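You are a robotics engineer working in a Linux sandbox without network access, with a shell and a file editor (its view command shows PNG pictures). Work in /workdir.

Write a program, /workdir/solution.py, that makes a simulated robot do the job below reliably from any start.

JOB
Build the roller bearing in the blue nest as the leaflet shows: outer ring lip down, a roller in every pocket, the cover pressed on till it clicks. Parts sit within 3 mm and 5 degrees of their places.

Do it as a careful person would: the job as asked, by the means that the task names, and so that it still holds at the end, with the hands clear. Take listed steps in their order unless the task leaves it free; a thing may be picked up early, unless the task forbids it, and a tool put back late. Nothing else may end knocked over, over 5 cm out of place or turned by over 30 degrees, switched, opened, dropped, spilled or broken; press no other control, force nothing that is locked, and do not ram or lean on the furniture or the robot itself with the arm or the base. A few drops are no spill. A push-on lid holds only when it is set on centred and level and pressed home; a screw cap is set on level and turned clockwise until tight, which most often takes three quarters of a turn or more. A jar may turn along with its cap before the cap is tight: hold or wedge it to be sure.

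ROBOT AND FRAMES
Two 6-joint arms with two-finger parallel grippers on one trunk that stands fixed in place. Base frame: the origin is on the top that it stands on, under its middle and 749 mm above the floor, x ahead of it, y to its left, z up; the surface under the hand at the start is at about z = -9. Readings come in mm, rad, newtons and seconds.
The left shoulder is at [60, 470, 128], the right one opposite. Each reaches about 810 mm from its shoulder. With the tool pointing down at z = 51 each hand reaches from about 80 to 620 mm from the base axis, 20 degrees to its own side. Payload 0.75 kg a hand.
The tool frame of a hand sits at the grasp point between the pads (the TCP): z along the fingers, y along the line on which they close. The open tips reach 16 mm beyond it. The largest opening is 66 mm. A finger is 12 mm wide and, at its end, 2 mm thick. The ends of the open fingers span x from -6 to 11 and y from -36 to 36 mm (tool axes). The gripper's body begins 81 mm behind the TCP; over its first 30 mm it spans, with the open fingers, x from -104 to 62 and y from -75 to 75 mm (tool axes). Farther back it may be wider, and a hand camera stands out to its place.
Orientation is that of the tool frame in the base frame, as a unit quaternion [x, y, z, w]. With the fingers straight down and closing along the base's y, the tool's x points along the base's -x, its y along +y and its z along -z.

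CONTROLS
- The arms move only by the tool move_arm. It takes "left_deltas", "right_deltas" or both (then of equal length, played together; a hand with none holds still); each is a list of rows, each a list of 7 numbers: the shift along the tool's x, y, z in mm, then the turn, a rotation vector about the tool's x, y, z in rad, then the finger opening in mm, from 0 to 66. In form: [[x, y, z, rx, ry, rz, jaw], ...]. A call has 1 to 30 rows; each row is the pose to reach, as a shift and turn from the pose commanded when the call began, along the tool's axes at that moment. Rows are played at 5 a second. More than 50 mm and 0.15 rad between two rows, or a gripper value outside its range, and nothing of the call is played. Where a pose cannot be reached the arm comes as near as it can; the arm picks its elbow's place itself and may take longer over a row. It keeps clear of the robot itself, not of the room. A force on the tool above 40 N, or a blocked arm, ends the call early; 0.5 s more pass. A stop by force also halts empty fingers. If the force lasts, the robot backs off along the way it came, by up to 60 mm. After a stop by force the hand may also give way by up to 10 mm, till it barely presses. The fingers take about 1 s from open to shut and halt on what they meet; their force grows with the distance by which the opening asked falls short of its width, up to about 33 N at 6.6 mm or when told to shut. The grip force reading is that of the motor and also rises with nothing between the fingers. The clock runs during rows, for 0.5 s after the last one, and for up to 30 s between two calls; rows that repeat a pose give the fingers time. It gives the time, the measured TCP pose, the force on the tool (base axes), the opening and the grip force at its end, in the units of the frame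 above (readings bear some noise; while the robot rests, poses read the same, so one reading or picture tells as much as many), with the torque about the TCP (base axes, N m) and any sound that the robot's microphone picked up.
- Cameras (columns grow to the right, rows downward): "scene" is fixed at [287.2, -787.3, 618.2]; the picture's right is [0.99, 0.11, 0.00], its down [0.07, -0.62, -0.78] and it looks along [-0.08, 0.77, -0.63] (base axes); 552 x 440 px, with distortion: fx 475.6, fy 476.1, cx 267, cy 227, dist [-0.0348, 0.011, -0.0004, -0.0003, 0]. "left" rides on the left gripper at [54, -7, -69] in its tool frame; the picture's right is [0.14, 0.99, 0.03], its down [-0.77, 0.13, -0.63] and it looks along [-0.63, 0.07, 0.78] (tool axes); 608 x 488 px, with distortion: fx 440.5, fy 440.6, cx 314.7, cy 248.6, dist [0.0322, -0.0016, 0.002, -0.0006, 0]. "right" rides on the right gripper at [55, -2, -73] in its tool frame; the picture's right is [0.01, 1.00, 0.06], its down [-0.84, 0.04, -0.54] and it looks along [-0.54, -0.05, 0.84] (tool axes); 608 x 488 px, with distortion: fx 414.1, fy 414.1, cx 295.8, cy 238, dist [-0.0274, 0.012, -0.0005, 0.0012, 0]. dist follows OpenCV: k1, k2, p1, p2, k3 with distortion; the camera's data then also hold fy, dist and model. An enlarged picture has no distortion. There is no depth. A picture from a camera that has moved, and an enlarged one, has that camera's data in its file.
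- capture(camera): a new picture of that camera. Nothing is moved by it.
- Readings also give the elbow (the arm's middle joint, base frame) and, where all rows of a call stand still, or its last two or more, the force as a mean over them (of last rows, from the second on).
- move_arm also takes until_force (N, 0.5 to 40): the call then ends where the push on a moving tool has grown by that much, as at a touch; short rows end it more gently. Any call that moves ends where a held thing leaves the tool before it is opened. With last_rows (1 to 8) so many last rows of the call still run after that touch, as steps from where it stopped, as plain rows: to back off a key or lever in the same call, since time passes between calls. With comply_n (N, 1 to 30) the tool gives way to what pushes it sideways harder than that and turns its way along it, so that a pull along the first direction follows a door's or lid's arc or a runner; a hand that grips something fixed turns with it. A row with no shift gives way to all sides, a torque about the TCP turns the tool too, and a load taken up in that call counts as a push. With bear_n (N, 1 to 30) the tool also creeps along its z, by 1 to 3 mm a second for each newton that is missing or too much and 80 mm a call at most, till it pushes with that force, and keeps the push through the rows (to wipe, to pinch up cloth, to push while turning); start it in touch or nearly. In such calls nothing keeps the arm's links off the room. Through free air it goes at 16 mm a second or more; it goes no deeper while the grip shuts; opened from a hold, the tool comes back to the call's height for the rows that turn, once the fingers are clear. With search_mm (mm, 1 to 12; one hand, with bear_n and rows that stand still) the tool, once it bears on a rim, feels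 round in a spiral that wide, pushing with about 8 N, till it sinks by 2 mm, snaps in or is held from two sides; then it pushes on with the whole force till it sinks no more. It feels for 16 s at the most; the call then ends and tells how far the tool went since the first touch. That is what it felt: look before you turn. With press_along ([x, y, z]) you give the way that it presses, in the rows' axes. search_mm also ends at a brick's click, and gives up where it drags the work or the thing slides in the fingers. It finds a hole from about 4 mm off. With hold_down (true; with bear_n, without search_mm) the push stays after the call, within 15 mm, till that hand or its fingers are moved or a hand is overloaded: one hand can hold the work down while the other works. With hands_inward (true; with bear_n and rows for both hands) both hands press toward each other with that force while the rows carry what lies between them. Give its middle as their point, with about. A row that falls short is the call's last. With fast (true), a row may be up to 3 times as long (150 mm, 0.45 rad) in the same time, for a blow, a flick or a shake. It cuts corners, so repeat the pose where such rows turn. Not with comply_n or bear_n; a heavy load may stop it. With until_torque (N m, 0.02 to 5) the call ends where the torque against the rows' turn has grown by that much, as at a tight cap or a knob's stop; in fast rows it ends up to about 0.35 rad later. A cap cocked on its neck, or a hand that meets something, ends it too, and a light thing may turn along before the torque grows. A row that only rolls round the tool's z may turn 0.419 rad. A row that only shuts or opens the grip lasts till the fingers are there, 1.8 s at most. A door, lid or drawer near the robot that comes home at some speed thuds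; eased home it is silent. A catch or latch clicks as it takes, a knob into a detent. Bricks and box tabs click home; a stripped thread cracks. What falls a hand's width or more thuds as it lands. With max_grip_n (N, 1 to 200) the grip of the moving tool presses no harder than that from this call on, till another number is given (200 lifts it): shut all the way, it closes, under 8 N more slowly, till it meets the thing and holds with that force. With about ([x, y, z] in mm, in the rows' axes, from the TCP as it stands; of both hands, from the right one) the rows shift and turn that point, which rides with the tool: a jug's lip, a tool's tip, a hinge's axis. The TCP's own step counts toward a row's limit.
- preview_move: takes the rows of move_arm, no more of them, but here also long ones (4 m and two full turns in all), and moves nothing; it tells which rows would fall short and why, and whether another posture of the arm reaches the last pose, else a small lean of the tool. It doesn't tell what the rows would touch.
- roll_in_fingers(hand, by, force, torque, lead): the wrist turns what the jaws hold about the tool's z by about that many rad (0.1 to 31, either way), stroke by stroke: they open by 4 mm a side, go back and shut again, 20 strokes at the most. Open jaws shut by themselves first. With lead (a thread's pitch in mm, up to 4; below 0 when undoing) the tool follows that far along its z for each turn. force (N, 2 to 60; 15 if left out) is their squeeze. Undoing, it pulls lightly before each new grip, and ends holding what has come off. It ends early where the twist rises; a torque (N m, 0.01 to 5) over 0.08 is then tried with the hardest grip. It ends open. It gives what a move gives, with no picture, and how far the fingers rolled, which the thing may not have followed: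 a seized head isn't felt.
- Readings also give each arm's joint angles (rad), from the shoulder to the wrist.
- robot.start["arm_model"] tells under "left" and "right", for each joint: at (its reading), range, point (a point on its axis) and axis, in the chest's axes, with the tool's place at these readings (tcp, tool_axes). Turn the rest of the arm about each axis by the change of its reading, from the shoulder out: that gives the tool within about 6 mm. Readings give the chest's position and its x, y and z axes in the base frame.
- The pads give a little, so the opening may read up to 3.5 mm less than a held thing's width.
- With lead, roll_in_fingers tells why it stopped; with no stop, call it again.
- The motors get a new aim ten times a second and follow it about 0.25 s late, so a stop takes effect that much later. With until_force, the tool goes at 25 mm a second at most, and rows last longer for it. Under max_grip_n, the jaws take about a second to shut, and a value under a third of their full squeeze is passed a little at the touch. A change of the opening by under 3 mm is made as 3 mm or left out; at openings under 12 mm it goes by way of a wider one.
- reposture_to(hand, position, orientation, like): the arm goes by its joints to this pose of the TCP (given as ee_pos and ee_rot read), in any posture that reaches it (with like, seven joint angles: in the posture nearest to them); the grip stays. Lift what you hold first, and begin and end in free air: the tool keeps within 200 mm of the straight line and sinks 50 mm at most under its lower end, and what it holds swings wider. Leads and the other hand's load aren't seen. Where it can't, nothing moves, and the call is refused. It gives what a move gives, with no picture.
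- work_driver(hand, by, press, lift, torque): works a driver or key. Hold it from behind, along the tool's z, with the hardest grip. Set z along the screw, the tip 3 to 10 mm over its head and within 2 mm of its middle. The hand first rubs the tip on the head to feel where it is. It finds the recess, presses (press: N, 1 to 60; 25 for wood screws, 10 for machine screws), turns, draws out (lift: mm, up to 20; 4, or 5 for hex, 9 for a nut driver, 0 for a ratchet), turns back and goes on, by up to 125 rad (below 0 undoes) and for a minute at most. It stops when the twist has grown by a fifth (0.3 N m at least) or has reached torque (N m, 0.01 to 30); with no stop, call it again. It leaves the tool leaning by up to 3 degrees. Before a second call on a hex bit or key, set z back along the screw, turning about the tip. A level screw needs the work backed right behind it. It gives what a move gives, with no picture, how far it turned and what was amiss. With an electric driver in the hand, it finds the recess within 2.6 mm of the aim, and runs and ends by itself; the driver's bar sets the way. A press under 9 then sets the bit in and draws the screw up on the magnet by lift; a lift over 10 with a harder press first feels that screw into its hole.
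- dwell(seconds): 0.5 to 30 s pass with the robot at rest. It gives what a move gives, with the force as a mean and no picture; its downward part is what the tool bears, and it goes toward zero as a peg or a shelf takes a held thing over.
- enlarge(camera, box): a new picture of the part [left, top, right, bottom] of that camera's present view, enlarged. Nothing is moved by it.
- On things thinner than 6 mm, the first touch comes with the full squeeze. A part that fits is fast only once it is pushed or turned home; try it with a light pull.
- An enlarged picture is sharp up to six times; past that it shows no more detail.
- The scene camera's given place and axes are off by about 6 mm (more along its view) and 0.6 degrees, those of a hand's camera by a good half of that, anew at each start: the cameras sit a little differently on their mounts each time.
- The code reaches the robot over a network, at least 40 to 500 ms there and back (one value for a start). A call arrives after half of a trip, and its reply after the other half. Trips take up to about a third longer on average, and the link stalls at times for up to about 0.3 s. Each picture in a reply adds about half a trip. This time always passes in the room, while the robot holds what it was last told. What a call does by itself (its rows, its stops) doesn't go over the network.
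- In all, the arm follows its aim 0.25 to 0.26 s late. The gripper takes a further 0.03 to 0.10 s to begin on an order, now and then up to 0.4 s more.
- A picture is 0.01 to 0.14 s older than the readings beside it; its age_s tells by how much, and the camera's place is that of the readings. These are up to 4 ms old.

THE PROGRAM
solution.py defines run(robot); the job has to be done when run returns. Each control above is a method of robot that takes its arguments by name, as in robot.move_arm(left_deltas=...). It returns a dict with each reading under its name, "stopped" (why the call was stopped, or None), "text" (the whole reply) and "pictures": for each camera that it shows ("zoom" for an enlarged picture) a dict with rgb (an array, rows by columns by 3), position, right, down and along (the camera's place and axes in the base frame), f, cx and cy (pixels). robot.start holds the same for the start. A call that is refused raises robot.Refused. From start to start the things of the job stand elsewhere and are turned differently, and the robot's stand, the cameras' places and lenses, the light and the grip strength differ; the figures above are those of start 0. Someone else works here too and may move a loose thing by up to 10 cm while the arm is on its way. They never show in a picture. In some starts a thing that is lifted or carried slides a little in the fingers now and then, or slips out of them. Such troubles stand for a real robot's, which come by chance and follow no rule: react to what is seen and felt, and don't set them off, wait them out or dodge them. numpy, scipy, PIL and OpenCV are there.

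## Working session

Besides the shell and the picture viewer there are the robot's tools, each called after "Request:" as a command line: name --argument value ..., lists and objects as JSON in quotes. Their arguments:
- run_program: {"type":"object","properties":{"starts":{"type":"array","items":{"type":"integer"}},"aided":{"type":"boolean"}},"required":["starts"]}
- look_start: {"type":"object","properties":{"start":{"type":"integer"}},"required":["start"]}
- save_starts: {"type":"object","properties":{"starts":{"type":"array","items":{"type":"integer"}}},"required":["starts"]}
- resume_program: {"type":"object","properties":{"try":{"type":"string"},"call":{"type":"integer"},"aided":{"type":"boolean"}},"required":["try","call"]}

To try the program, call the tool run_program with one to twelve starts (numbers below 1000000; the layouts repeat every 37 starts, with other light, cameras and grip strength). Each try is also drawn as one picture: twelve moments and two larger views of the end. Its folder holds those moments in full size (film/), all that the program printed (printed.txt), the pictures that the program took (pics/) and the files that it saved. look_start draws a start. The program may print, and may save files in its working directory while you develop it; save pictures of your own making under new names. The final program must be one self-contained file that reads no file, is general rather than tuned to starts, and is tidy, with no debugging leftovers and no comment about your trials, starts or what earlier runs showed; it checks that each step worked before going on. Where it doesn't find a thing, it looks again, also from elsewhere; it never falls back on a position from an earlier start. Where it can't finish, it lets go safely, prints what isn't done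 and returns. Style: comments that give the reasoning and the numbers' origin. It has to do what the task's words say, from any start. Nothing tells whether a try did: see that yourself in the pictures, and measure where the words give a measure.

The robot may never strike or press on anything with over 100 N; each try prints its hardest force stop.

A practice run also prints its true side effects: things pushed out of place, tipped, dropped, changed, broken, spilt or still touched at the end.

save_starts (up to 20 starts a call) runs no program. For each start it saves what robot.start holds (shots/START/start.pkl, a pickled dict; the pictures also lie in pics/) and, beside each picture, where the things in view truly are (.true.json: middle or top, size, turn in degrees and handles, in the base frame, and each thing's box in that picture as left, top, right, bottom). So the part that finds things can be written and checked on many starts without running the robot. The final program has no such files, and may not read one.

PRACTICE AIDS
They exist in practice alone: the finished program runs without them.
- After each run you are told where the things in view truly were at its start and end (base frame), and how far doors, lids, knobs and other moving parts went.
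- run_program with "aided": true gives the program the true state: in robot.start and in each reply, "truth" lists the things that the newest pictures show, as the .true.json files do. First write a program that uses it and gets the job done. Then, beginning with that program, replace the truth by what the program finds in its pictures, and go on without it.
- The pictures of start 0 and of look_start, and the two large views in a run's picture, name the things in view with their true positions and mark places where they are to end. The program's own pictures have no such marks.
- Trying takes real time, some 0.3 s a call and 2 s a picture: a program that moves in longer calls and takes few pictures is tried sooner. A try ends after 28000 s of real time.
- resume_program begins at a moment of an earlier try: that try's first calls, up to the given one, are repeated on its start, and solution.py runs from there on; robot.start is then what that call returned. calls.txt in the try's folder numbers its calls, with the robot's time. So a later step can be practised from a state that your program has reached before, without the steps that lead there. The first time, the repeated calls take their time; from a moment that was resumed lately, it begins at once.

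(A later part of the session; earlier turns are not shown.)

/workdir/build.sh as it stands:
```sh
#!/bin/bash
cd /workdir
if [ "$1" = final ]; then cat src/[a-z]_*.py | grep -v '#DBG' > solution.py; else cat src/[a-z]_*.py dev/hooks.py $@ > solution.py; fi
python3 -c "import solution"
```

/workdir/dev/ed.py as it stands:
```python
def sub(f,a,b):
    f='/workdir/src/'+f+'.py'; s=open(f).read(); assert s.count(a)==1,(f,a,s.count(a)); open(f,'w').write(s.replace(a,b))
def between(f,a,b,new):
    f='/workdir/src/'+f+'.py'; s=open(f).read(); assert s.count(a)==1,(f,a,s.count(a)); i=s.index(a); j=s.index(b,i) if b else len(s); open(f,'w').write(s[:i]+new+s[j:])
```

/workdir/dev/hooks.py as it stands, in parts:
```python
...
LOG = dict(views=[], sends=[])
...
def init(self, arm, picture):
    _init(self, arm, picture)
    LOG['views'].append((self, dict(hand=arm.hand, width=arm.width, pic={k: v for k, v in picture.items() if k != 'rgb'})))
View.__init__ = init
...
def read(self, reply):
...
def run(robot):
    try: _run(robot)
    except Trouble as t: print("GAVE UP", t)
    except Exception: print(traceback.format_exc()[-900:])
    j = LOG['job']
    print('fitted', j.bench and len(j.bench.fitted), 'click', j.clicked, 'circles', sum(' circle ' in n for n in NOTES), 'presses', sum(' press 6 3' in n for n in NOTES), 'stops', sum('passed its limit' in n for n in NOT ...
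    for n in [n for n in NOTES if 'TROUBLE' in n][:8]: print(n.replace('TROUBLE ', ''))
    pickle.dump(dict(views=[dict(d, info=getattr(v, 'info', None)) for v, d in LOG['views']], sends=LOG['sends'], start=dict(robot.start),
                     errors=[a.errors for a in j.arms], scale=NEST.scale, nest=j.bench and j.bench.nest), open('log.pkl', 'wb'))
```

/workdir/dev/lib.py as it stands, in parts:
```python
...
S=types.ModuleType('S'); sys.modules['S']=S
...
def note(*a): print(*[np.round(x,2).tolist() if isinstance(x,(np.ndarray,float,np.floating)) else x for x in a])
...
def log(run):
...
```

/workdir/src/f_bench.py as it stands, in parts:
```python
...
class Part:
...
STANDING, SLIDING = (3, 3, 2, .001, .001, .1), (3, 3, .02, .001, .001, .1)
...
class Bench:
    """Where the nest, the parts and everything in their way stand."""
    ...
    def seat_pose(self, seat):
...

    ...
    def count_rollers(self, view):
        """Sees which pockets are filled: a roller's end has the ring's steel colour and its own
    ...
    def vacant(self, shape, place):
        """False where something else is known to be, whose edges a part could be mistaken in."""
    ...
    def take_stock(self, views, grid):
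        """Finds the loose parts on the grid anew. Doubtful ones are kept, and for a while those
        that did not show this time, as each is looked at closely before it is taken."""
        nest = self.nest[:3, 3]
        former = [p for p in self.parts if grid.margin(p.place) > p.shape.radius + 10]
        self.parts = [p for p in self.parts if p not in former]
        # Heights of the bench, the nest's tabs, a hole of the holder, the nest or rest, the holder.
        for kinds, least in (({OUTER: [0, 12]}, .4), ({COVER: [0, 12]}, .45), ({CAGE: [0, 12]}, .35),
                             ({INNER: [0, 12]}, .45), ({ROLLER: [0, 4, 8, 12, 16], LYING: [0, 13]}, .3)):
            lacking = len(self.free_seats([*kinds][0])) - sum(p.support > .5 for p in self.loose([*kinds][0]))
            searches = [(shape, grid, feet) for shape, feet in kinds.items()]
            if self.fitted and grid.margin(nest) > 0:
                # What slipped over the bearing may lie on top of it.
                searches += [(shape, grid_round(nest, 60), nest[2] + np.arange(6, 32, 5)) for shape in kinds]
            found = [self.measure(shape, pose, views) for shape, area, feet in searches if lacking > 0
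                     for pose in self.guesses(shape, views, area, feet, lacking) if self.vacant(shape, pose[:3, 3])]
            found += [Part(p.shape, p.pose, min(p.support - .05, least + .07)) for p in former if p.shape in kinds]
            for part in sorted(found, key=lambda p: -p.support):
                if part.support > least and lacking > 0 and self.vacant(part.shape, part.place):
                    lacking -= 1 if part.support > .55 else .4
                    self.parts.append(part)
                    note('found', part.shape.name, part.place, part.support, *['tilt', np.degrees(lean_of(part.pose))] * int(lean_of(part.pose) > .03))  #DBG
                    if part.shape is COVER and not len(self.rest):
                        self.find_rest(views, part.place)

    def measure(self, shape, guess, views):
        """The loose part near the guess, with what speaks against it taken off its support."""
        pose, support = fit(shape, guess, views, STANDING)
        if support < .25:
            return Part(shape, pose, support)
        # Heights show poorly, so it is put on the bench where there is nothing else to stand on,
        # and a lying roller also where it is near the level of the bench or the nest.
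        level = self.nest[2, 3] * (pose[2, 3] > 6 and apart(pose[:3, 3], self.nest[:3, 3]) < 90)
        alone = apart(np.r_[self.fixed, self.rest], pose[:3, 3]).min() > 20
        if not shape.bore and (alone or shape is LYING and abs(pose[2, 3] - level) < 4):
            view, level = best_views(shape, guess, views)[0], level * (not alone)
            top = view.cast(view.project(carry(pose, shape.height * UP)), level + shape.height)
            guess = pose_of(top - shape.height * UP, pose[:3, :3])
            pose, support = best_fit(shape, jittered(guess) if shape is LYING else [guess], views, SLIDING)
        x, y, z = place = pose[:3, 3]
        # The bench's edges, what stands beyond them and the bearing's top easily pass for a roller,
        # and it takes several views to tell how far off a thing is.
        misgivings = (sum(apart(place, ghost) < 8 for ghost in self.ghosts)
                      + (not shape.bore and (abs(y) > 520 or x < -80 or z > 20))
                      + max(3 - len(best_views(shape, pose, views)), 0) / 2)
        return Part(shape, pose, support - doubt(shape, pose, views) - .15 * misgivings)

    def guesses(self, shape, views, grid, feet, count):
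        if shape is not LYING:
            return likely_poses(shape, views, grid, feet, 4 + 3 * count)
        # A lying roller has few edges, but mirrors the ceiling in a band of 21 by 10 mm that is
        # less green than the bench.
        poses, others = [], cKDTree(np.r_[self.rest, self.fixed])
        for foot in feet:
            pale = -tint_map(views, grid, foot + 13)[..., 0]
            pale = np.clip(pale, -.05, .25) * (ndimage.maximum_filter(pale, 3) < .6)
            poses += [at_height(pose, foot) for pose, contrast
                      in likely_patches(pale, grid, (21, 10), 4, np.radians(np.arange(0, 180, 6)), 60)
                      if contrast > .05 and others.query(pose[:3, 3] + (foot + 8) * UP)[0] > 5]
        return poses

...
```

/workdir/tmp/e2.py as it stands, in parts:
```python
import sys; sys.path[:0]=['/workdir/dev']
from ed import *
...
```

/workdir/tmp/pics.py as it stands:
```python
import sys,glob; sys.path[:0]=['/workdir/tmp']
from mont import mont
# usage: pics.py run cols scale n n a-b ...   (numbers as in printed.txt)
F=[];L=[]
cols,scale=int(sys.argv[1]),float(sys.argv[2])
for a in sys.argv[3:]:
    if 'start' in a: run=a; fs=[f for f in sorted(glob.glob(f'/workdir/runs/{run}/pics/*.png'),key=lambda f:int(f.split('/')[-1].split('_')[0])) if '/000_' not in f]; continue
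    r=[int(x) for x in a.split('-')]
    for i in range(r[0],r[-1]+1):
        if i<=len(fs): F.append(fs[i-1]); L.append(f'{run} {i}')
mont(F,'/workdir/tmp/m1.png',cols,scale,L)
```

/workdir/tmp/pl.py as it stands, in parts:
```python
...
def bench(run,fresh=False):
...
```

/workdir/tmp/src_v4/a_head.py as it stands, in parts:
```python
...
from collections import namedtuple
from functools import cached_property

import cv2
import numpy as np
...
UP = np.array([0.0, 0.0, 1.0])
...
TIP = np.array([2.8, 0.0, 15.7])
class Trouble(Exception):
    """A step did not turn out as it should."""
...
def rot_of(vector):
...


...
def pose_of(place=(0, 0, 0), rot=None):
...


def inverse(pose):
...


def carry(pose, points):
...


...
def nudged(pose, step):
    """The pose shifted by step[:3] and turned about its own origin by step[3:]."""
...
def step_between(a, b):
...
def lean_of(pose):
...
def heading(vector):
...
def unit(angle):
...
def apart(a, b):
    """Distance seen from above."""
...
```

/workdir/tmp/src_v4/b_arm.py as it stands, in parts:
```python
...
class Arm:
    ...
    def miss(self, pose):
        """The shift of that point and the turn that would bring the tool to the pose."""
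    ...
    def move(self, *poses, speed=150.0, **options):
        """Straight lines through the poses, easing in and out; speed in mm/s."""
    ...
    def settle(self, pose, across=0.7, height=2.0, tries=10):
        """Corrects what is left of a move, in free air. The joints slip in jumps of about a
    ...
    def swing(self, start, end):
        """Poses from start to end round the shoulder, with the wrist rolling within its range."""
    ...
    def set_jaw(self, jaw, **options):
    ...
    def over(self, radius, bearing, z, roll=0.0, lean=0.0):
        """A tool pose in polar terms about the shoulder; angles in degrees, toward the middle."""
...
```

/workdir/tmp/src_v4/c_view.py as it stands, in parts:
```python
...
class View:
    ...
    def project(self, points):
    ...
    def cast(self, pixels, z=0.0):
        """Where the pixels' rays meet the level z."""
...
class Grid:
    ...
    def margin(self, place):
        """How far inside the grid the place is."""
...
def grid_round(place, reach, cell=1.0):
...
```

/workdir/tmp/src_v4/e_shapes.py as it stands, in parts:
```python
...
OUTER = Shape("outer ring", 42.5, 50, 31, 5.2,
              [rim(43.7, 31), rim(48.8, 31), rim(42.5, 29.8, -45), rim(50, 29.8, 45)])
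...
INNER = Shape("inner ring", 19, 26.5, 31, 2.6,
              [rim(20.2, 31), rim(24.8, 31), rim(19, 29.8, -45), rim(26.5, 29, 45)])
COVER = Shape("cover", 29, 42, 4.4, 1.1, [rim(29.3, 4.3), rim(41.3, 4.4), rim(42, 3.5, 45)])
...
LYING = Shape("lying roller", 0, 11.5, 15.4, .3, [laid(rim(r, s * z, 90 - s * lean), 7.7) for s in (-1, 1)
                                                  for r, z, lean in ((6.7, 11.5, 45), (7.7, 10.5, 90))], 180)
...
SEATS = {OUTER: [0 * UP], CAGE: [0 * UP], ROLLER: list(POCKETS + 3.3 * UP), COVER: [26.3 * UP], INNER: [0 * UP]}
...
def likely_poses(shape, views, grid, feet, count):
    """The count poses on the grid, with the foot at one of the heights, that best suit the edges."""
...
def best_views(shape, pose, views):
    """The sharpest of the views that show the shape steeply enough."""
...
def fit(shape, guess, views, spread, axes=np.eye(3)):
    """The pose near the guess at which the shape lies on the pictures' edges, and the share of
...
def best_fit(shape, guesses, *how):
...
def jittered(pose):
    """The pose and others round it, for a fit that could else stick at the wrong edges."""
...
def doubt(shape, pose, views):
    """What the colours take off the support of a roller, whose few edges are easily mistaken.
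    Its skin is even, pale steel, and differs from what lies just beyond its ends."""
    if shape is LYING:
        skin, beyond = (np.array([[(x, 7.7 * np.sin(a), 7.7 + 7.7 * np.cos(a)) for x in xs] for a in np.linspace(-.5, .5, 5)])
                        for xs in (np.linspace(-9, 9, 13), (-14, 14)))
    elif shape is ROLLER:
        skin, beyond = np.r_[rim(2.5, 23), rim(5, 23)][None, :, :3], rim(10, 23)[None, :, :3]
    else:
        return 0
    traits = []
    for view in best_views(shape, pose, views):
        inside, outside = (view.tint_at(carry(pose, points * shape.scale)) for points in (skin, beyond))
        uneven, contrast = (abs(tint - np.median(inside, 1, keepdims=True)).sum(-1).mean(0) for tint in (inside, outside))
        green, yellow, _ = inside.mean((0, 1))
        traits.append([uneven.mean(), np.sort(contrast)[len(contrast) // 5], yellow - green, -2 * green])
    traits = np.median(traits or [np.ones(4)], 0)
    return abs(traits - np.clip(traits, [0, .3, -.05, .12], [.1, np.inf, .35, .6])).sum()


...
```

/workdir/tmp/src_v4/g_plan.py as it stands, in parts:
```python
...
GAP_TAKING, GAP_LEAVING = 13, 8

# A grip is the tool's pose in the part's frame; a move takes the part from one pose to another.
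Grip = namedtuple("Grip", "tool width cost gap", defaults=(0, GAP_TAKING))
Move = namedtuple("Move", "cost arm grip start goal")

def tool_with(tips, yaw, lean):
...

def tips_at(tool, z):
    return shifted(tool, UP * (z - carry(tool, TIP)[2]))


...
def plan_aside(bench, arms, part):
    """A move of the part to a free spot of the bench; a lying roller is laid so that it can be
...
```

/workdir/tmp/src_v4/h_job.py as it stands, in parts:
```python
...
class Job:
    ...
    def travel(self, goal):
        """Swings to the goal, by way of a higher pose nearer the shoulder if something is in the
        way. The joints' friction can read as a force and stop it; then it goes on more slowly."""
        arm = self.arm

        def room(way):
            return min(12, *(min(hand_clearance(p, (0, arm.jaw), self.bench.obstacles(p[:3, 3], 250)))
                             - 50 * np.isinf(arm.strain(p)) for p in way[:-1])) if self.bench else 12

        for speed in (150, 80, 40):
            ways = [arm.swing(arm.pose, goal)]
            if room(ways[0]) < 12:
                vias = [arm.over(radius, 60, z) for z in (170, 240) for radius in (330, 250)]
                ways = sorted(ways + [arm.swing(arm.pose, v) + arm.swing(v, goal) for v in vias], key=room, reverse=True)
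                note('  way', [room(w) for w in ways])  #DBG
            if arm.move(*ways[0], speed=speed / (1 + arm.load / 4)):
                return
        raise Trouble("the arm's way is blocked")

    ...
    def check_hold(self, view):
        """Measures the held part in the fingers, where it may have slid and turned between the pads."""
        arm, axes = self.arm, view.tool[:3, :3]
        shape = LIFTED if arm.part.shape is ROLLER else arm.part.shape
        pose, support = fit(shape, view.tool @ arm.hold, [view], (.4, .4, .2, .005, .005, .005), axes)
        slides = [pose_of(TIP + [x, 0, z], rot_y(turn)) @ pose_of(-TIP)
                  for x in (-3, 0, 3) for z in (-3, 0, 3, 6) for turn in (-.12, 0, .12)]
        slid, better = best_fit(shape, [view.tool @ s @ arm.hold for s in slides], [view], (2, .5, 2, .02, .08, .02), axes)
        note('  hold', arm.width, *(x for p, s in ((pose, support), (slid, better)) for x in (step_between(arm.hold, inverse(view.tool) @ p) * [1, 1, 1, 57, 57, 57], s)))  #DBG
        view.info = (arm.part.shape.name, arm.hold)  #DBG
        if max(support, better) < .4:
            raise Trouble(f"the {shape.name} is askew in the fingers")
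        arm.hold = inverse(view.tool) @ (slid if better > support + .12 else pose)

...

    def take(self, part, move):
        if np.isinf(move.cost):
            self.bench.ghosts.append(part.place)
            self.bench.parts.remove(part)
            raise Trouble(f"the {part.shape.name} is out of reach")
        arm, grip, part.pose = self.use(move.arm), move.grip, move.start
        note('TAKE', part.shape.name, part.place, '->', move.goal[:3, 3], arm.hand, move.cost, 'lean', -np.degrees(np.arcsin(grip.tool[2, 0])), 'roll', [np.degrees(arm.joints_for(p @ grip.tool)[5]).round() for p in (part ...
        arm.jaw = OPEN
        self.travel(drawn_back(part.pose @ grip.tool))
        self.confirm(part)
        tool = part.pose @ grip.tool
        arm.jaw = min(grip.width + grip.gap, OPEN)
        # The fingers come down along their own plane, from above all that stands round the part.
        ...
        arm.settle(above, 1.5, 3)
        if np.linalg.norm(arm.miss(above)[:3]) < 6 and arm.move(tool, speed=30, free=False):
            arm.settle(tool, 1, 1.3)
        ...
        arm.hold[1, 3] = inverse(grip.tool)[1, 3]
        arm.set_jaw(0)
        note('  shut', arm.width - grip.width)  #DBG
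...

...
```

View /workdir/tmp/m1.png

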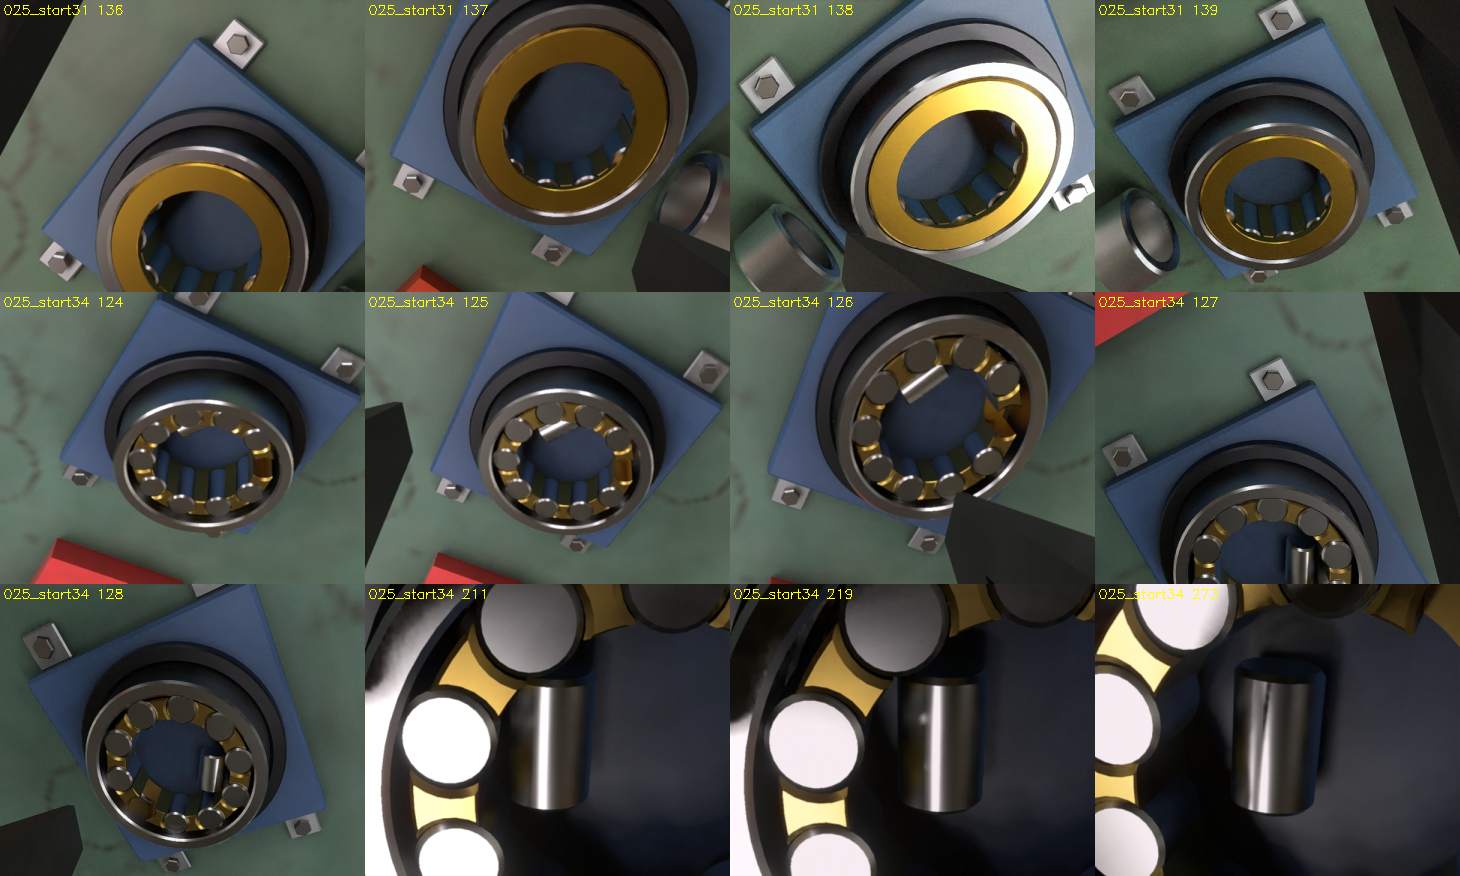

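```bash
cd /workdir && cat > tmp/e3.py <<'EOF'
import sys; sys.path[:0]=['/workdir/dev']
from ed import *
sub('g_plan','''# A grip is the tool's pose in the part's frame; a move takes the part from one pose to another.
Grip = namedtuple("Grip", "tool width cost gap", defaults=(0, GAP_TAKING))
''','''# A grip is the tool's pose in the part's frame; with a scoop, the fingers go on from there to that
# pose and take the part along. A move takes the part from one pose to another.
Grip = namedtuple("Grip", "tool width cost gap scoop", defaults=(0, GAP_TAKING, None))
''')
between('g_plan','''    if shape is LYING:
        # Beside a wall''','''def tips_at(''','''    return grips + (grips_at_wall() if shape is LYING else [])


def grips_at_wall():
    """For a roller that lies beside a wall, the hand opens less and is tipped about the roller's
    axis, up to the 0.4 rad of a finger's wedge. Where no finger fits in between, one is set on
    the roller's far shoulder to scoop it away from the wall."""
    def tipped(place, tip, lean):
        return pose_of(place + UP * LYING.height / 2, rot_of((tip, 0, 0))) @ tool_with(-2.3 * UP, 0, lean)

    grips = []
    for x, lean in product((0, -6, 6), (0, 18, -18)):
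        cost = 2 + abs(x) / 3 + (lean / 13) ** 2
        grips += [Grip(tipped((x, 0, 0), tip, lean), LYING.height, cost + 10 * tip ** 2, 6)
                  for tip in (0, .2, -.2, .4, -.4)]
        grips += [Grip(tipped((x, 5 * side, 6), -.42 * side, lean), LYING.height, cost + 5, 6,
                       tipped((x, 10 * side, 0), -.2 * side, lean)) for side in (-1, 1)]
    return grips


''')
sub('a_head','from functools import cached_property\n','from functools import cached_property\nfrom itertools import product\n')
between('h_job','''        if np.linalg.norm(arm.miss(above)[:3]) < 6''','''        arm.set_jaw(0)''','''        self.feel_down(above, tool, part)
        middle = inverse(grip.tool)[1, 3]
        if grip.scoop is not None:
            self.feel_down(tool, part.pose @ grip.scoop, part)
            part.pose = part.pose @ pose_of((0, carry(grip.scoop, TIP - 2.3 * UP)[1], 0))
            middle = (inverse(arm.pose) @ part.pose)[1, 3]
        # The closing fingers draw the part to their middle.
        arm.hold = inverse(arm.pose) @ part.pose
        arm.hold[1, 3] = middle
''')
sub('h_job','''    def take(self, part, move):
''','''    def feel_down(self, start, end, part):
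        """Lowers the open fingers round the part, in steps too short to press hard if they land on something."""
        arm, way = self.arm, step_between(start, end)
        for share in np.linspace(0, 1, 2 + int(-way[2] / 9))[1:]:
            step = nudged(start, share * way)
            free = arm.move(step, speed=25, free=False) and arm.miss(step)[2] > -5
            if not free:
                break
        else:
            arm.settle(end, 1, 1.3)
        note('  at grip', -arm.miss(end) * [1, 1, 1, 57, 57, 57])  #DBG
        if not free or np.hypot(*arm.miss(end)[:2]) > 3.5 or arm.miss(end)[2] < -3:
            self.bench.ghosts.append(part.place)
            raise Trouble(f"the fingers do not get round the {part.shape.name}")

    def take(self, part, move):
''')
sub('h_job',"""'lean', -np.degrees(np.arcsin(grip.tool[2, 0])), 'roll',""","""'lean', -np.degrees(np.arcsin(grip.tool[2, 0])), *['tip', grip.tool[2, 1], grip.scoop is not None] * (grip.gap < 10), 'roll',""")
between('f_bench','''            searches = [(shape, grid, feet)''','''            found += [Part(''','''            searches = [(shape, views, grid, feet) for shape, feet in kinds.items()]
            if self.fitted and grid.margin(nest) > 0:
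                # What slipped over the bearing may lie on top of it, or in it where few views reach.
                searches += [(shape, views, grid_round(nest, 60), nest[2] + np.arange(6, 32, 5)) for shape in kinds]
                searches += [(LYING, [view], grid_round(nest, 34), [nest[2]])
                             for view in best_views(INNER, self.nest, views) if LYING in kinds]
            found = [self.measure(shape, pose, looks) for shape, looks, area, feet in searches if lacking > 0
                     for pose in self.guesses(shape, looks, area, feet, lacking) if self.vacant(shape, pose[:3, 3])]
''')
between('f_bench','''        if not shape.bore and (alone or''','''    def guesses(''','''        levelled = not shape.bore and (alone or shape is LYING and abs(pose[2, 3] - level) < 4)
        if levelled:
            view, level = best_views(shape, guess, views)[0], level * (not alone)
            top = view.cast(view.project(carry(pose, shape.height * UP)), level + shape.height)
            guess = pose_of(top - shape.height * UP, pose[:3, :3])
            pose, support = best_fit(shape, jittered(guess) if shape is LYING else [guess], views, SLIDING)
        x, y, z = place = pose[:3, 3]
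        # The bench's edges, what stands beyond them and the bearing's top easily pass for a roller,
        # and it takes several views to tell how far off a thing is.
        misgivings = (sum(apart(place, ghost) < 8 for ghost in self.ghosts)
                      + (not shape.bore and (abs(y) > 520 or x < -80 or z > 20))
                      + max(3 - len(best_views(shape, pose, views)), 0) * (.2 if levelled else .5))
        return Part(shape, pose, support - doubt(shape, pose, views) - .15 * misgivings)

''')
EOF
python3 tmp/e3.py && cat > tmp/ins.py <<'EOF'
import sys,warnings; sys.path[:0]=['/workdir/dev']; warnings.simplefilter('ignore')
from lib import *
def bench_of(run,upto):
    D=log(run); V=[D['view'](n) for n in range(1,47)]
    ts,fn=S.Bench.take_stock,S.Bench.find_nest
    S.Bench.take_stock=lambda *a:None; S.Bench.find_nest=lambda s,v:D['nest'].copy(); B=Bench(D['arms'],V); S.Bench.take_stock,S.Bench.find_nest=ts,fn
    B.nest=D['nest'].copy()
    B.fitted=[Part(sh,B.seat_pose(s),seat=s) for sh in SEATS for s in SEATS[sh]][:upto]
    return D,B
if __name__=='__main__':
  D,B=bench_of('025_start34',2); B.count_rollers(D['view'](123)); S.note=note; print(B.nest[:3,3])
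  for a,b in ((107,112),(124,128),(160,165),(268,272)):
    t=time.time(); B.parts=[]; B.take_stock([D['view'](n) for n in range(a,b+1)],grid_round(B.nest[:3,3],60)); print(a,round(time.time()-t))
    for p in B.parts[:1]:
        m=plan_aside(B,D['arms'],p); print(m.cost,m.arm.hand,m.grip.tool[2,:2],m.grip.scoop is not None,round(time.time()-t))
EOF
python3 tmp/ins.py
```

```text
[295.11  40.34  11.42]
107 3
found lying roller [281.74, 52.46, 11.42] 0.45
124 3
21.35231345681579 left [-0.    0.41] True 3
160 1
found lying roller [287.55, 48.96, 11.42] 0.52
268 3
13.314328816214829 left [-0.  -0.2] False 3
```

```bash
cd /workdir && cat > tmp/e3.py <<'EOF'
import sys; sys.path[:0]=['/workdir/dev']
from ed import *
between('h_job','''        middle = inverse(grip.tool)[1, 3]
''','''        arm.set_jaw(0)''','''        # The closing fingers draw the part to their middle.
        arm.hold = inverse(arm.pose) @ part.pose
        arm.hold[1, 3] = inverse(grip.tool)[1, 3]
        if grip.scoop is not None:
            self.feel_down(tool, part.pose @ grip.scoop, part)
            arm.hold = inverse(grip.scoop) @ pose_of(carry(grip.scoop, TIP) * [0, 1, 0])
''')
EOF
python3 tmp/e3.py; cat > tmp/want.py <<'EOF'
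SEED = 1
def WANT(rng):
    return [('outer ring', 'travel', 1, rng.uniform(0, 60)), ('cage', 'travel', 1, rng.uniform(0, 50)), ('roller', 'travel', int(rng.integers(3, 7)), rng.uniform(0, 6)), ('roller', 'travel', int(rng.integers(9, 11)), rng.uniform(0, 6)),
            ('cover', 'travel', 1, rng.uniform(0, 50))]
EOF
./build.sh dev/drops.py tmp/want.py
```

```text
(no output)
```

Request:
run_program --starts '[0,1,5,24,31,34]'

```text
start 0: the program ran to its end; ended at 1367 s after 874 calls; force stops 0; side effects: none; picture: runs/026_start0/film.png
truly, at the start (base frame, mm): 
truly, at the end (base frame, mm): 
While withdrawing: the arm's way is blocked
Stopped because the arm's way is blocked. Not done: 1 x outer ring, 1 x cage, 10 x roller, 1 x cover, 1 x inner ring, the click.
fitted 0 click False circles 0 presses 0 stops 0
 50 the outer ring slipped out of the fingers
 91 no loose outer ring was found
132 no loose outer ring was found
173 no loose outer ring was found
215 the outer ring is not where it was seen
256 no loose outer ring was found
297 no loose outer ring was found
338 no loose outer ring was found

start 1: the program ran to its end; ended at 1720 s after 951 calls; force stops 0; side effects: none; picture: runs/026_start1/film.png
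truly, at the start (base frame, mm): 
truly, at the end (base frame, mm): outer ring middle [172.0, -40.0, 20.0], turned -21.0 degrees; brass cage middle [172.0, -41.0, 18.0], turned 172.0 degrees; bearing roller middle [178.0, -74.0, 19.0], turned 88.0 degrees; bearing roller middle [157.0, -71.0, 19.0], turned -88.0 degrees; bearing roller middle [138.0, -36.0, 19.0], turned 40.0 degrees; bearing roller middle [188.0, -10.0, 19.0], turned 46.0 degrees; bearing roller middle [206.0, -45.0, 19.0], turned 139.0 degrees; bearing roller middle [166.0, -6.0, 19.0], turned 3.0 degrees; bearing roller middle [203.0, -25.0, 19.0], turned 160.0 degrees; bearing roller middle [197.0, -65.0, 19.0], turned -80.0 degrees; bearing roller middle [147.0, -17.0, 19.0], turned -146.0 degrees; bearing roller middle [142.0, -56.0, 19.0], turned 171.0 degrees; inner ring middle [249.0, 174.0, 9.0], turned -162.0 degrees; brass cage cover middle [247.0, 29.0, 3.0], turned -110.0 degrees; roller holder middle [183.0, -293.0, 1.0], turned 95.0 degrees; leaflet middle [506.0, -154.0, 124.0], turned -98.0 degrees
While withdrawing: the arm's way is blocked
Stopped because the arm's way is blocked. Not done: 1 x cover, 1 x inner ring, the click.
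fitted 12 click False circles 1 presses 0 stops 0
 50 the outer ring slipped out of the fingers
 91 no loose outer ring was found
133 the outer ring is not where it was seen
143 the cage slipped out of the fingers
162 the roller slipped out of the fingers
196 the roller slipped out of the fingers
215 the cover slipped out of the fingers
256 no loose cover was found

start 5: the program did not end by itself; ended at 1183 s after 640 calls; force stops 0; side effects: none; picture: runs/026_start5/film.png
truly, at the start (base frame, mm): 
truly, at the end (base frame, mm):

start 24: the program ran to its end; ended at 1735 s after 946 calls; force stops 0; side effects: none; picture: runs/026_start24/film.png
truly, at the start (base frame, mm): 
truly, at the end (base frame, mm): 
Stopped because the outer ring is not where it was seen. Not done: 1 x outer ring, 1 x cage, 10 x roller, 1 x cover, 1 x inner ring, the click.
fitted 0 click False circles 0 presses 0 stops 0
 50 the outer ring slipped out of the fingers
 57 the outer ring is not where it was seen
 98 no loose outer ring was found
140 the outer ring is not where it was seen
181 no loose outer ring was found
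223 the outer ring is not where it was seen
264 no loose outer ring was found
306 the outer ring is not where it was seen

start 31: the program ran to its end; ended at 1296 s after 854 calls; force stops 5, the hardest at 40 N; side effects: none; picture: runs/026_start31/film.png
truly, at the start (base frame, mm): 
truly, at the end (base frame, mm): 
Stopped because the cover has not clicked home. Not done: 1 x inner ring, the click.
fitted 13 click False circles 3 presses 0 stops 5
 50 the outer ring slipped out of the fingers
 57 the outer ring is not where it was seen
102 the cage is not where it was seen
109 the cage slipped out of the fingers
125 the roller slipped out of the fingers
154 the roller slipped out of the fingers
178 the cover slipped out of the fingers
186 the cover has not clicked home

start 34: the program ran to its end; ended at 1700 s after 1030 calls; force stops 0; side effects: none; picture: runs/026_start34/film.png
truly, at the start (base frame, mm): 
truly, at the end (base frame, mm): 
Stopped because the outer ring is not where it was seen. Not done: 1 x outer ring, 1 x cage, 10 x roller, 1 x cover, 1 x inner ring, the click.
fitted 0 click False circles 0 presses 0 stops 0
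 54 the outer ring slipped out of the fingers
 61 the outer ring is not where it was seen
102 no loose outer ring was found
143 no loose outer ring was found
184 no loose outer ring was found
225 no loose outer ring was found
266 no loose outer ring was found
307 no loose outer ring was found
```

```bash
cd /workdir && tail -3 runs/026_start5/notes.txt | cut -c1-150; tail -3 runs/026_start5/printed.txt; for s in 0 1 5 24 31 34; do echo == $s; grep "DROP\|found [oc]\|tip " runs/026_start$s/notes.txt | awk '$1>49' | head -12 | cut -c1-150; done; python3 tmp/pics.py 4 .6 026_start0 58 026_start1 58 223 026_start5 62 026_start24 57 026_start31 57 185 026_start34 61
```

```text
296 found cover [455.7 394.4 10.1] 0.70
296 found cage [253.0 337.3 0.5] 0.54
296 found inner ring [134.6 69.6 0.4] 0.74
== 0
 50 DROP outer ring travel 32.38 [318.0 -57.2 85.4]
 91 found cover [330.6 252.4 12.9] 0.79
 91 found cage [50.6 198.8 -0.0] 0.59
132 found cover [330.6 252.3 13.3] 0.84
132 found cage [50.7 199.0 -0.2] 0.61
173 found cover [330.6 252.5 13.4] 0.84
173 found cage [50.6 199.0 0.5] 0.64
214 found outer ring [398.8 -71.9 -0.0] 0.41
214 found cover [330.6 252.6 13.5] 0.76
214 found cage [50.7 198.6 -0.4] 0.64
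256 found cover [330.7 252.4 12.8] 0.82
256 found cage [50.7 198.9 0.1] 0.67
== 1
 50 DROP outer ring travel 51.95 [140.2 -7.9 72.6]
 91 found cover [353.6 263.9 11.1] 0.80
 91 found cage [191.5 334.0 0.3] 0.58
132 found outer ring [79.8 67.6 2.2] 0.43
132 found cover [353.6 263.9 11.2] 0.74
132 found cage [191.3 334.2 0.5] 0.57
139 found outer ring [145.6 103.7 -0.0] 0.64
143 DROP cage travel 8.56 [174.9 -39.7 67.2]
149 found cage [185.3 -20.1 42.4] 0.64
162 DROP roller travel 1.38 [196.9 -63.5 62.6]
196 DROP roller travel 0.07 [186.5 -8.3 63.3]
203 TAKE lying roller [168.6 -57.3 12.2] -> [280.0 -180.0 0.0] right 21.84 lean 0.00 tip -0.41 True roll [87.00 4.00]
== 5
 50 DROP outer ring travel 11.55 [270.9 95.9 80.3]
 91 found cover [455.8 394.3 11.3] 0.68
 91 found cage [253.0 337.2 0.5] 0.56
132 found cover [455.9 394.2 11.2] 0.73
132 found cage [253.0 337.1 0.3] 0.54
173 found cover [455.7 394.3 10.9] 0.67
173 found cage [253.1 337.0 0.8] 0.56
214 found cover [455.7 394.3 10.6] 0.73
214 found cage [252.9 337.1 0.5] 0.55
255 found cover [455.8 394.2 10.7] 0.68
255 found cage [253.1 337.1 -0.2] 0.54
296 found cover [455.7 394.4 10.1] 0.70
== 24
 50 DROP outer ring travel 25.55 [313.0 -68.5 79.6]
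 56 found outer ring [327.1 -31.5 12.5] 0.42
 98 found cover [377.6 206.5 11.0] 0.84
 98 found cage [97.2 56.0 0.4] 0.61
139 found outer ring [326.8 -30.3 12.5] 0.40
139 found cover [377.7 206.5 10.6] 0.84
139 found cage [97.4 55.9 0.2] 0.64
181 found cover [377.4 206.8 11.2] 0.76
181 found cage [97.3 55.8 0.1] 0.65
222 found outer ring [326.9 -30.9 12.0] 0.42
222 found cover [377.5 206.7 10.9] 0.82
222 found cage [97.4 55.9 0.5] 0.67
== 31
 50 DROP outer ring travel 0.75 [284.2 -14.5 75.0]
 56 found outer ring [261.1 -10.4 13.4] 0.41
 98 found outer ring [260.6 -7.0 17.7] 0.59
 98 found cover [306.8 276.4 13.2] 0.73
 98 found cage [156.5 163.6 0.3] 0.59
108 found cage [235.6 190.2 0.3] 0.63
109 DROP cage travel 4.25 [282.8 -12.5 67.4]
115 found cage [279.6 18.7 43.2] 0.65
125 DROP roller travel 2.22 [252.9 -25.1 63.4]
154 DROP roller travel 4.10 [297.9 22.5 64.1]
166 TAKE lying roller [267.7 -1.6 12.1] -> [120.0 -160.0 0.0] right 24.43 lean 17.63 tip 0.20 False roll [-64.00 -21.00]
178 DROP cover travel 12.22 [283.8 -8.1 65.5]
== 34
 54 DROP outer ring travel 2.62 [295.5 36.3 72.6]
 60 found outer ring [291.3 54.8 11.9] 0.48
 67 found cage [425.9 139.8 -0.4] 0.63
102 found cover [439.5 318.9 12.1] 0.75
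102 found cage [425.7 139.8 -0.1] 0.59
143 found cover [439.2 318.7 12.2] 0.71
143 found cage [425.4 140.3 1.0] 0.56
184 found cover [439.4 318.9 12.3] 0.75
184 found cage [425.7 139.9 0.2] 0.57
225 found cover [439.1 318.8 12.3] 0.78
225 found cage [425.9 139.9 -0.1] 0.59
266 found cover [439.2 318.9 12.0] 0.78
```

View /workdir/tmp/m1.png

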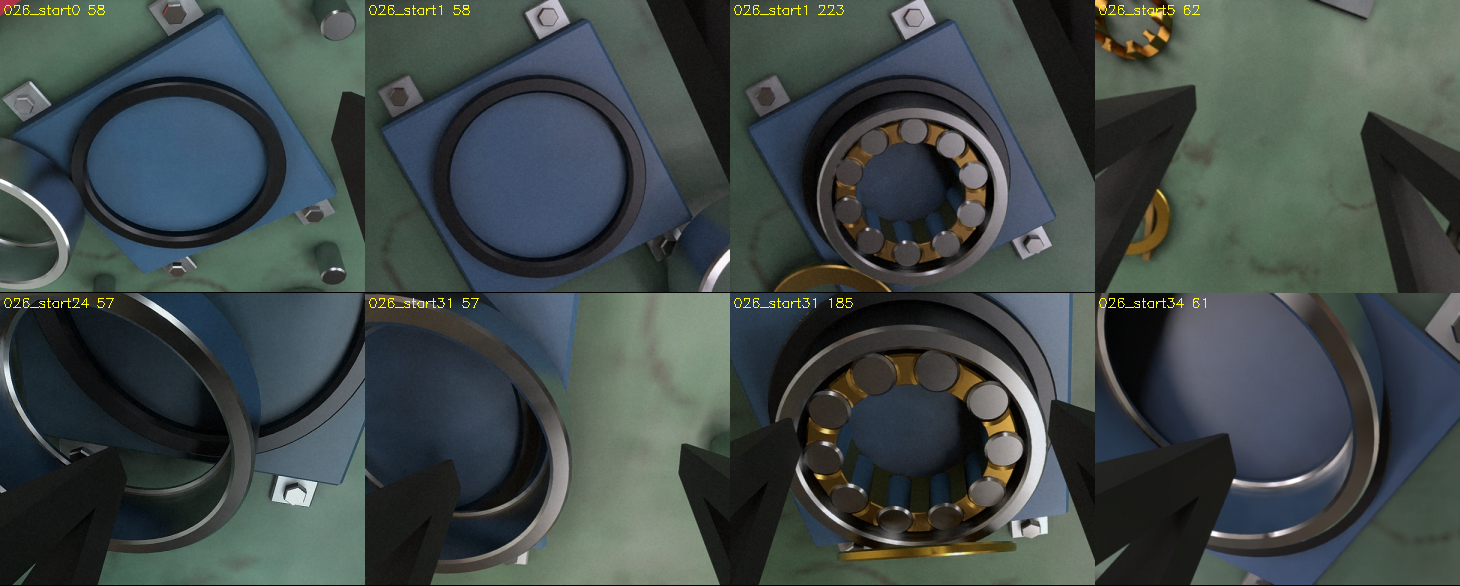

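```bash
cd /workdir && grep "inspect\|found cov" runs/026_start31/notes.txt | tail -4; for s in 0 1; do grep -B7 -m1 "way is blocked" runs/026_start$s/notes.txt | sed 's/hand out of reach, approached as far as the arm can//' | cut -c1-210; done; grep -c "out of reach, app" runs/02[2-6]*/notes.txt | grep -v ":0"
```

```text
193   inspect [-0.5 -0.8 1.3] 0.37 0.65
200   inspect [-0.5 -0.9 1.4] 0.37 0.61
207   inspect [-0.3 -0.9 1.3] 0.39 0.63
214   inspect [-0.5 -0.9 1.4] 0.29 0.64
385   way [-17.97 -19.26 -24.82 -24.84 -30.42]
404   way [-23.61 -23.95 -27.21 -27.49 -28.50]
404    ! left left : row 5 (row 5: the arm would meet the robot's body; short by 8.0 mm and 0.017 rad)
404   way [-20.42 -21.83 -22.07 -23.11 -23.38]
404    ! left left : row 2 (row 2: the arm would meet the robot's body; short by 7.0 mm and 0.017 rad)
404   way [-20.41 -21.88 -22.07 -23.10 -23.37]
404    ! left left : row 3 (row 3: the arm would meet the robot's body; short by 7.0 mm and 0.017 rad)
404 TROUBLE the arm's way is blocked
261   way [-19.36 -19.37 -22.98 -28.27 -28.88]
261   way [-22.99 -28.50 -30.18 -30.35 -30.50]
261    ! left left : row 20 (row 20: the arm would meet the robot's body; short by 30.0 mm and 0.07 rad)
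261   way [-22.99 -23.25 -28.50 -30.18 -30.35]
261    ! left left : row 1 (row 1: the arm would meet the robot's body; short by 11.0 mm and 0.017 rad)
261   way [-22.99 -23.48 -28.50 -30.18 -30.35]
261    ! left left : row 2 (row 2: the arm would meet the robot's body; short by 8.0 mm and 0.017 rad)
261 TROUBLE the arm's way is blocked
runs/023_start10/notes.txt:1
runs/025_start34/notes.txt:2
runs/026_start0/notes.txt:12
runs/026_start1/notes.txt:33
runs/026_start24/notes.txt:4
runs/026_start34/notes.txt:2
runs/026_start5/notes.txt:3
```

```bash
cd /workdir && python3 - <<'EOF'
s=open('/workdir/dev/hooks.py').read()
s=s.replace("""    LOG['views'].append((self, dict(hand=arm.hand, width=arm.width, pic={k: v for k, v in picture.items() if k != 'rgb'})))""","""    LOG['views'].append(dict(hand=arm.hand, width=arm.width, info=None, pic={k: v for k, v in picture.items() if k != 'rgb'}))""")
s=s.replace("""views=[dict(d, info=getattr(v, 'info', None)) for v, d in LOG['views']]""","views=LOG['views']")
open('/workdir/dev/hooks.py','w').write(s)
EOF
cat > tmp/e3.py <<'EOF'
import sys; sys.path[:0]=['/workdir/dev']
from ed import *
sub('h_job','''        view.info = (arm.part.shape.name, arm.hold)  #DBG
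''','')
between('h_job','''                vias = [arm.over(radius, 60, z)''','''                note('  way\'''','''                ends = [arm.side * np.degrees(heading(pose[:3, 3] - arm.shoulder)) for pose in (arm.pose, goal)]
                for z, radius in product((170, 240), (330, 250)):
                    first, second = (arm.over(radius, bearing, z) for bearing in ends)
                    ways.append(arm.swing(arm.pose, first) + arm.swing(first, second) + arm.swing(second, goal))
                ways.sort(key=room, reverse=True)
''')
EOF
python3 tmp/e3.py; cat > tmp/tilt.py <<'EOF'
import sys; sys.path[:0]=['/workdir/tmp']
from ins import *
for run,a,sh,up in (('026_start0',51,OUTER,0),('026_start1',51,OUTER,0),('026_start1',216,COVER,12),('026_start24',51,OUTER,0),('026_start31',51,OUTER,0),('026_start34',55,OUTER,0)):
    D=log(run); V=[D['view'](n) for n in range(a,a+6)]; g=grid_round(D['nest'][:3,3],165); t=time.time()
    print(run,sh.name)
    for p in likely_poses(sh,V,g,[0,6,12,18],7):
        f=fit(sh,p,V,STANDING)
        top=pose_of(sh.height*UP)
        G=[p@top@pose_of(rot=rot_of(m*unit(d)))@inverse(top) for m,d in [(0,0.)]+[(.14,d) for d in np.arange(8)*np.pi/4]]
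        R=[fit(sh,q,V,(3,3,3,.1,.1,.1)) for q in G]
        q,u=max(R,key=lambda r:r[1]); q,u2=fit(sh,q,V,(3,3,3,.1,.1,.1))
        if u2>.4: print('  ',p[:3,3],'%.2f'%f[1],'->',q[:3,3].round(1),'%.0f deg %.2f %.2f'%(np.degrees(lean_of(q)),u,u2),[int(100*r[1]) for r in R])
    print('  ',round(time.time()-t,1),'s',D['nest'][:3,3].round())
EOF
python3 tmp/tilt.py
```

```text
026_start0 outer ring
   3.3 s [286. -48.  13.]
026_start1 outer ring
   [81.31 68.37  6.  ] 0.38 -> [81.9 64.   6.2] 7 deg 0.59 0.59 [58, 37, 33, 47, 58, 59, 59, 36, 39]
   4.3 s [172. -41.  12.]
026_start1 cover
   [247.31  29.37   6.  ] 0.33 -> [246.7  29.    6.7] 10 deg 0.74 0.73 [74, 50, 74, 72, 74, 74, 74, 73, 55]
   2.5 s [172. -41.  12.]
026_start24 outer ring
   [328.12 -30.24  12.  ] 0.41 -> [325.  -33.9  17.2] 8 deg 0.58 0.85 [55, 38, 39, 49, 57, 47, 40, 34, 33]
   3.3 s [299. -76.  11.]
026_start31 outer ring
   [260.26  -6.83  18.  ] 0.75 -> [260.5  -7.1  18.2] 0 deg 0.76 0.76 [75, 41, 56, 56, 51, 50, 75, 75, 46]
   2.8 s [282. -10.  12.]
026_start34 outer ring
   [290.79  52.3   18.  ] 0.45 -> [289.1  57.7  17.5] 7 deg 0.79 0.79 [54, 79, 79, 50, 43, 39, 43, 50, 50]
   3.0 s [295.  40.  12.]
```

```bash
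cd /workdir && cat > tmp/tilt.py <<'EOF'
import sys; sys.path[:0]=['/workdir/tmp']
from ins import *
for run,a,sh,up in (('026_start0',51,OUTER,0),('026_start0',92,OUTER,0),('026_start0',133,OUTER,0),('026_start1',92,OUTER,0),('026_start24',99,OUTER,0)):
    D=log(run); V=[D['view'](n) for n in range(a,a+6)]; g=grid_round(D['nest'][:3,3],165); t=time.time()
    print(run,sh.name)
    for i,p in enumerate(likely_poses(sh,V,g,[0,6,12,18],16)):
        f=fit(sh,p,V,STANDING)
        top=pose_of(sh.height*UP)
        G=[p@top@pose_of(rot=rot_of(m*unit(d)))@inverse(top) for m,d in [(0,0.)]+[(.17,d) for d in np.arange(6)*np.pi/3]]
        q,u=best_fit(sh,G,V,(3,3,3,.1,.1,.1)); U=[u]
        for _ in range(4): q,u=fit(sh,q,V,(3,3,3,.1,.1,.1)); U.append(u)
        if u>.4 or apart(p[:3,3],np.array([390,-75]))<30: print('  ',i,p[:3,3].round(),'%.2f'%f[1],'->',q[:3,3].round(1),'%.0f deg'%(np.degrees(lean_of(q))),np.array(U),len(best_views(sh,q,V)))
EOF
python3 tmp/tilt.py; python3 tmp/pics.py 3 .6 026_start0 51-56
```

```text
026_start0 outer ring
   2 [398. -72.   0.] 0.30 -> [394.9 -71.4   6.6] 7 deg [0.31 0.34 0.35 0.36 0.41] 4
   4 [379. -57.  18.] 0.16 -> [382.4 -63.6  15.7] 13 deg [0.21 0.22 0.21 0.21 0.22] 4
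026_start0 outer ring
026_start0 outer ring
026_start1 outer ring
026_start24 outer ring
```

View /workdir/tmp/m1.png

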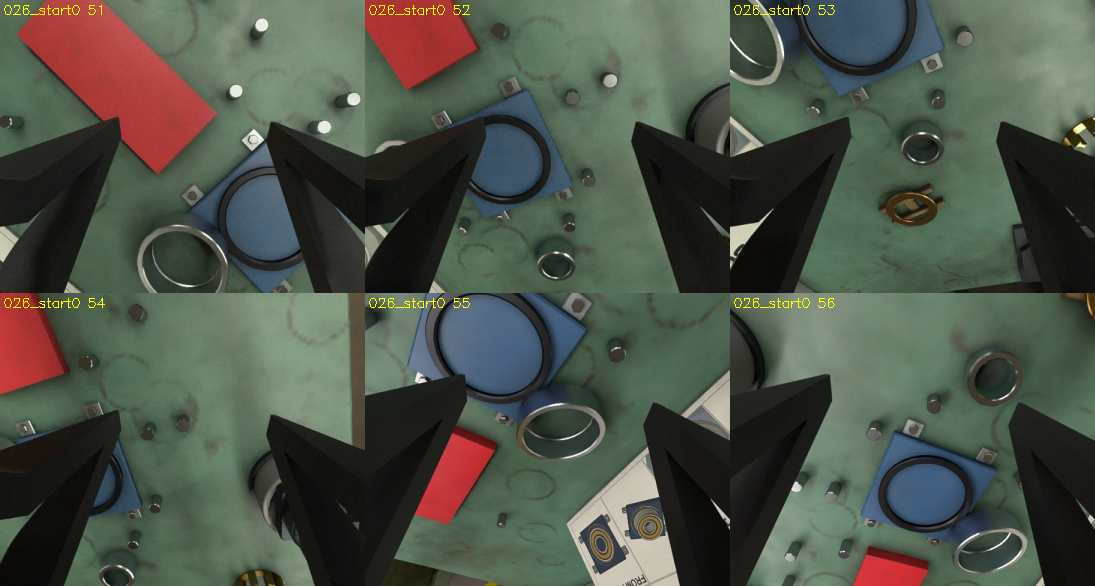

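```bash
cd /workdir && cat > tmp/tilt.py <<'EOF'
import sys; sys.path[:0]=['/workdir/tmp']
from ins import *
def fit_leaning(sh,pose,V,seed):
    rng=np.random.default_rng(seed); top=pose_of(sh.height*UP); u=0; U=[]
    for k in range(40):
        q,w=fit(sh,nudged(pose@top,rng.normal(0,[3,3,3,.08,.08,.1]))@inverse(top),V,(3,3,3,.1,.1,.1))
        if w>u: pose,u=q,w
        if k%8==7: U.append(u)
    return pose,np.array(U)
for run,a,sh,up in (('026_start0',51,OUTER,0),('026_start1',51,OUTER,0),('026_start1',216,COVER,12),('026_start24',51,OUTER,0),('026_start34',55,OUTER,0)):
    D=log(run); V=[D['view'](n) for n in range(a,a+6)]; g=grid_round(D['nest'][:3,3],165); t=time.time()
    print(run,sh.name)
    F=sorted([fit(sh,p,V,STANDING) for p in likely_poses(sh,V,g,[0,6,12,18],7)],key=lambda f:-f[1])
    for f in F[:3]:
      for seed in (0,1)[:1+(f is F[0])]:
        q,U=fit_leaning(sh,f[0],V,seed)
        print('  ',f[0][:3,3].round(),'%.2f'%f[1],'->',q[:3,3].round(),'%.0f deg'%(np.degrees(lean_of(q))),U)
    print(round(time.time()-t))
EOF
python3 tmp/tilt.py
```

```text
026_start0 outer ring
   [399. -72.   0.] 0.30 -> [393. -72.  10.] 11 deg [0.8  0.8  0.8  0.81 0.81]
   [399. -72.   0.] 0.30 -> [393. -72.  10.] 11 deg [0.34 0.8  0.8  0.81 0.81]
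   [281. -41.  -0.] 0.30 -> [285. -43.  -2.] 15 deg [0.32 0.34 0.34 0.34 0.34]
   [284. -46.  -0.] 0.27 -> [291. -48. -13.] 19 deg [0.34 0.35 0.35 0.36 0.36]
6
026_start1 outer ring
   [81. 68.  6.] 0.38 -> [82. 64.  6.] 7 deg [0.59 0.59 0.59 0.6  0.6 ]
   [81. 68.  6.] 0.38 -> [82. 64.  6.] 7 deg [0.59 0.6  0.6  0.6  0.6 ]
   [172. -32.  -2.] 0.26 -> [176. -40.  -9.] 18 deg [0.3 0.3 0.3 0.3 0.3]
   [171. -18.  13.] 0.25 -> [171. -17.  14.] 4 deg [0.24 0.24 0.24 0.24 0.24]
7
026_start1 cover
   [247.  29.   6.] 0.33 -> [247.  29.   7.] 10 deg [0.74 0.74 0.76 0.76 0.76]
   [247.  29.   6.] 0.33 -> [247.  29.   7.] 10 deg [0.75 0.75 0.75 0.75 0.75]
   [174. -60.  18.] 0.31 -> [175. -54.  21.] 6 deg [0.31 0.34 0.34 0.34 0.34]
   [175. -52.  19.] 0.26 -> [175. -53.  19.] 3 deg [0.32 0.32 0.32 0.34 0.34]
5
026_start24 outer ring
   [327. -31.  13.] 0.41 -> [325. -34.  17.] 8 deg [0.61 0.85 0.85 0.85 0.85]
   [327. -31.  13.] 0.41 -> [325. -34.  17.] 8 deg [0.85 0.85 0.85 0.85 0.85]
   [ 287. -103.   18.] 0.27 -> [ 291. -107.   19.] 7 deg [0.27 0.28 0.28 0.28 0.28]
   [294. -92.  11.] 0.26 -> [290. -89.  10.] 6 deg [0.26 0.26 0.29 0.29 0.29]
7
026_start34 outer ring
   [291.  52.  18.] 0.45 -> [289.  58.  17.] 7 deg [0.78 0.78 0.78 0.78 0.78]
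   [291.  52.  18.] 0.45 -> [289.  58.  18.] 7 deg [0.81 0.81 0.81 0.81 0.81]
   [295.  69.  -0.] 0.27 -> [301.  82.  -3.] 17 deg [0.29 0.29 0.32 0.32 0.32]
   [286.  67.   0.] 0.24 -> [297.  74.   1.] 8 deg [0.35 0.35 0.35 0.35 0.35]
6
```

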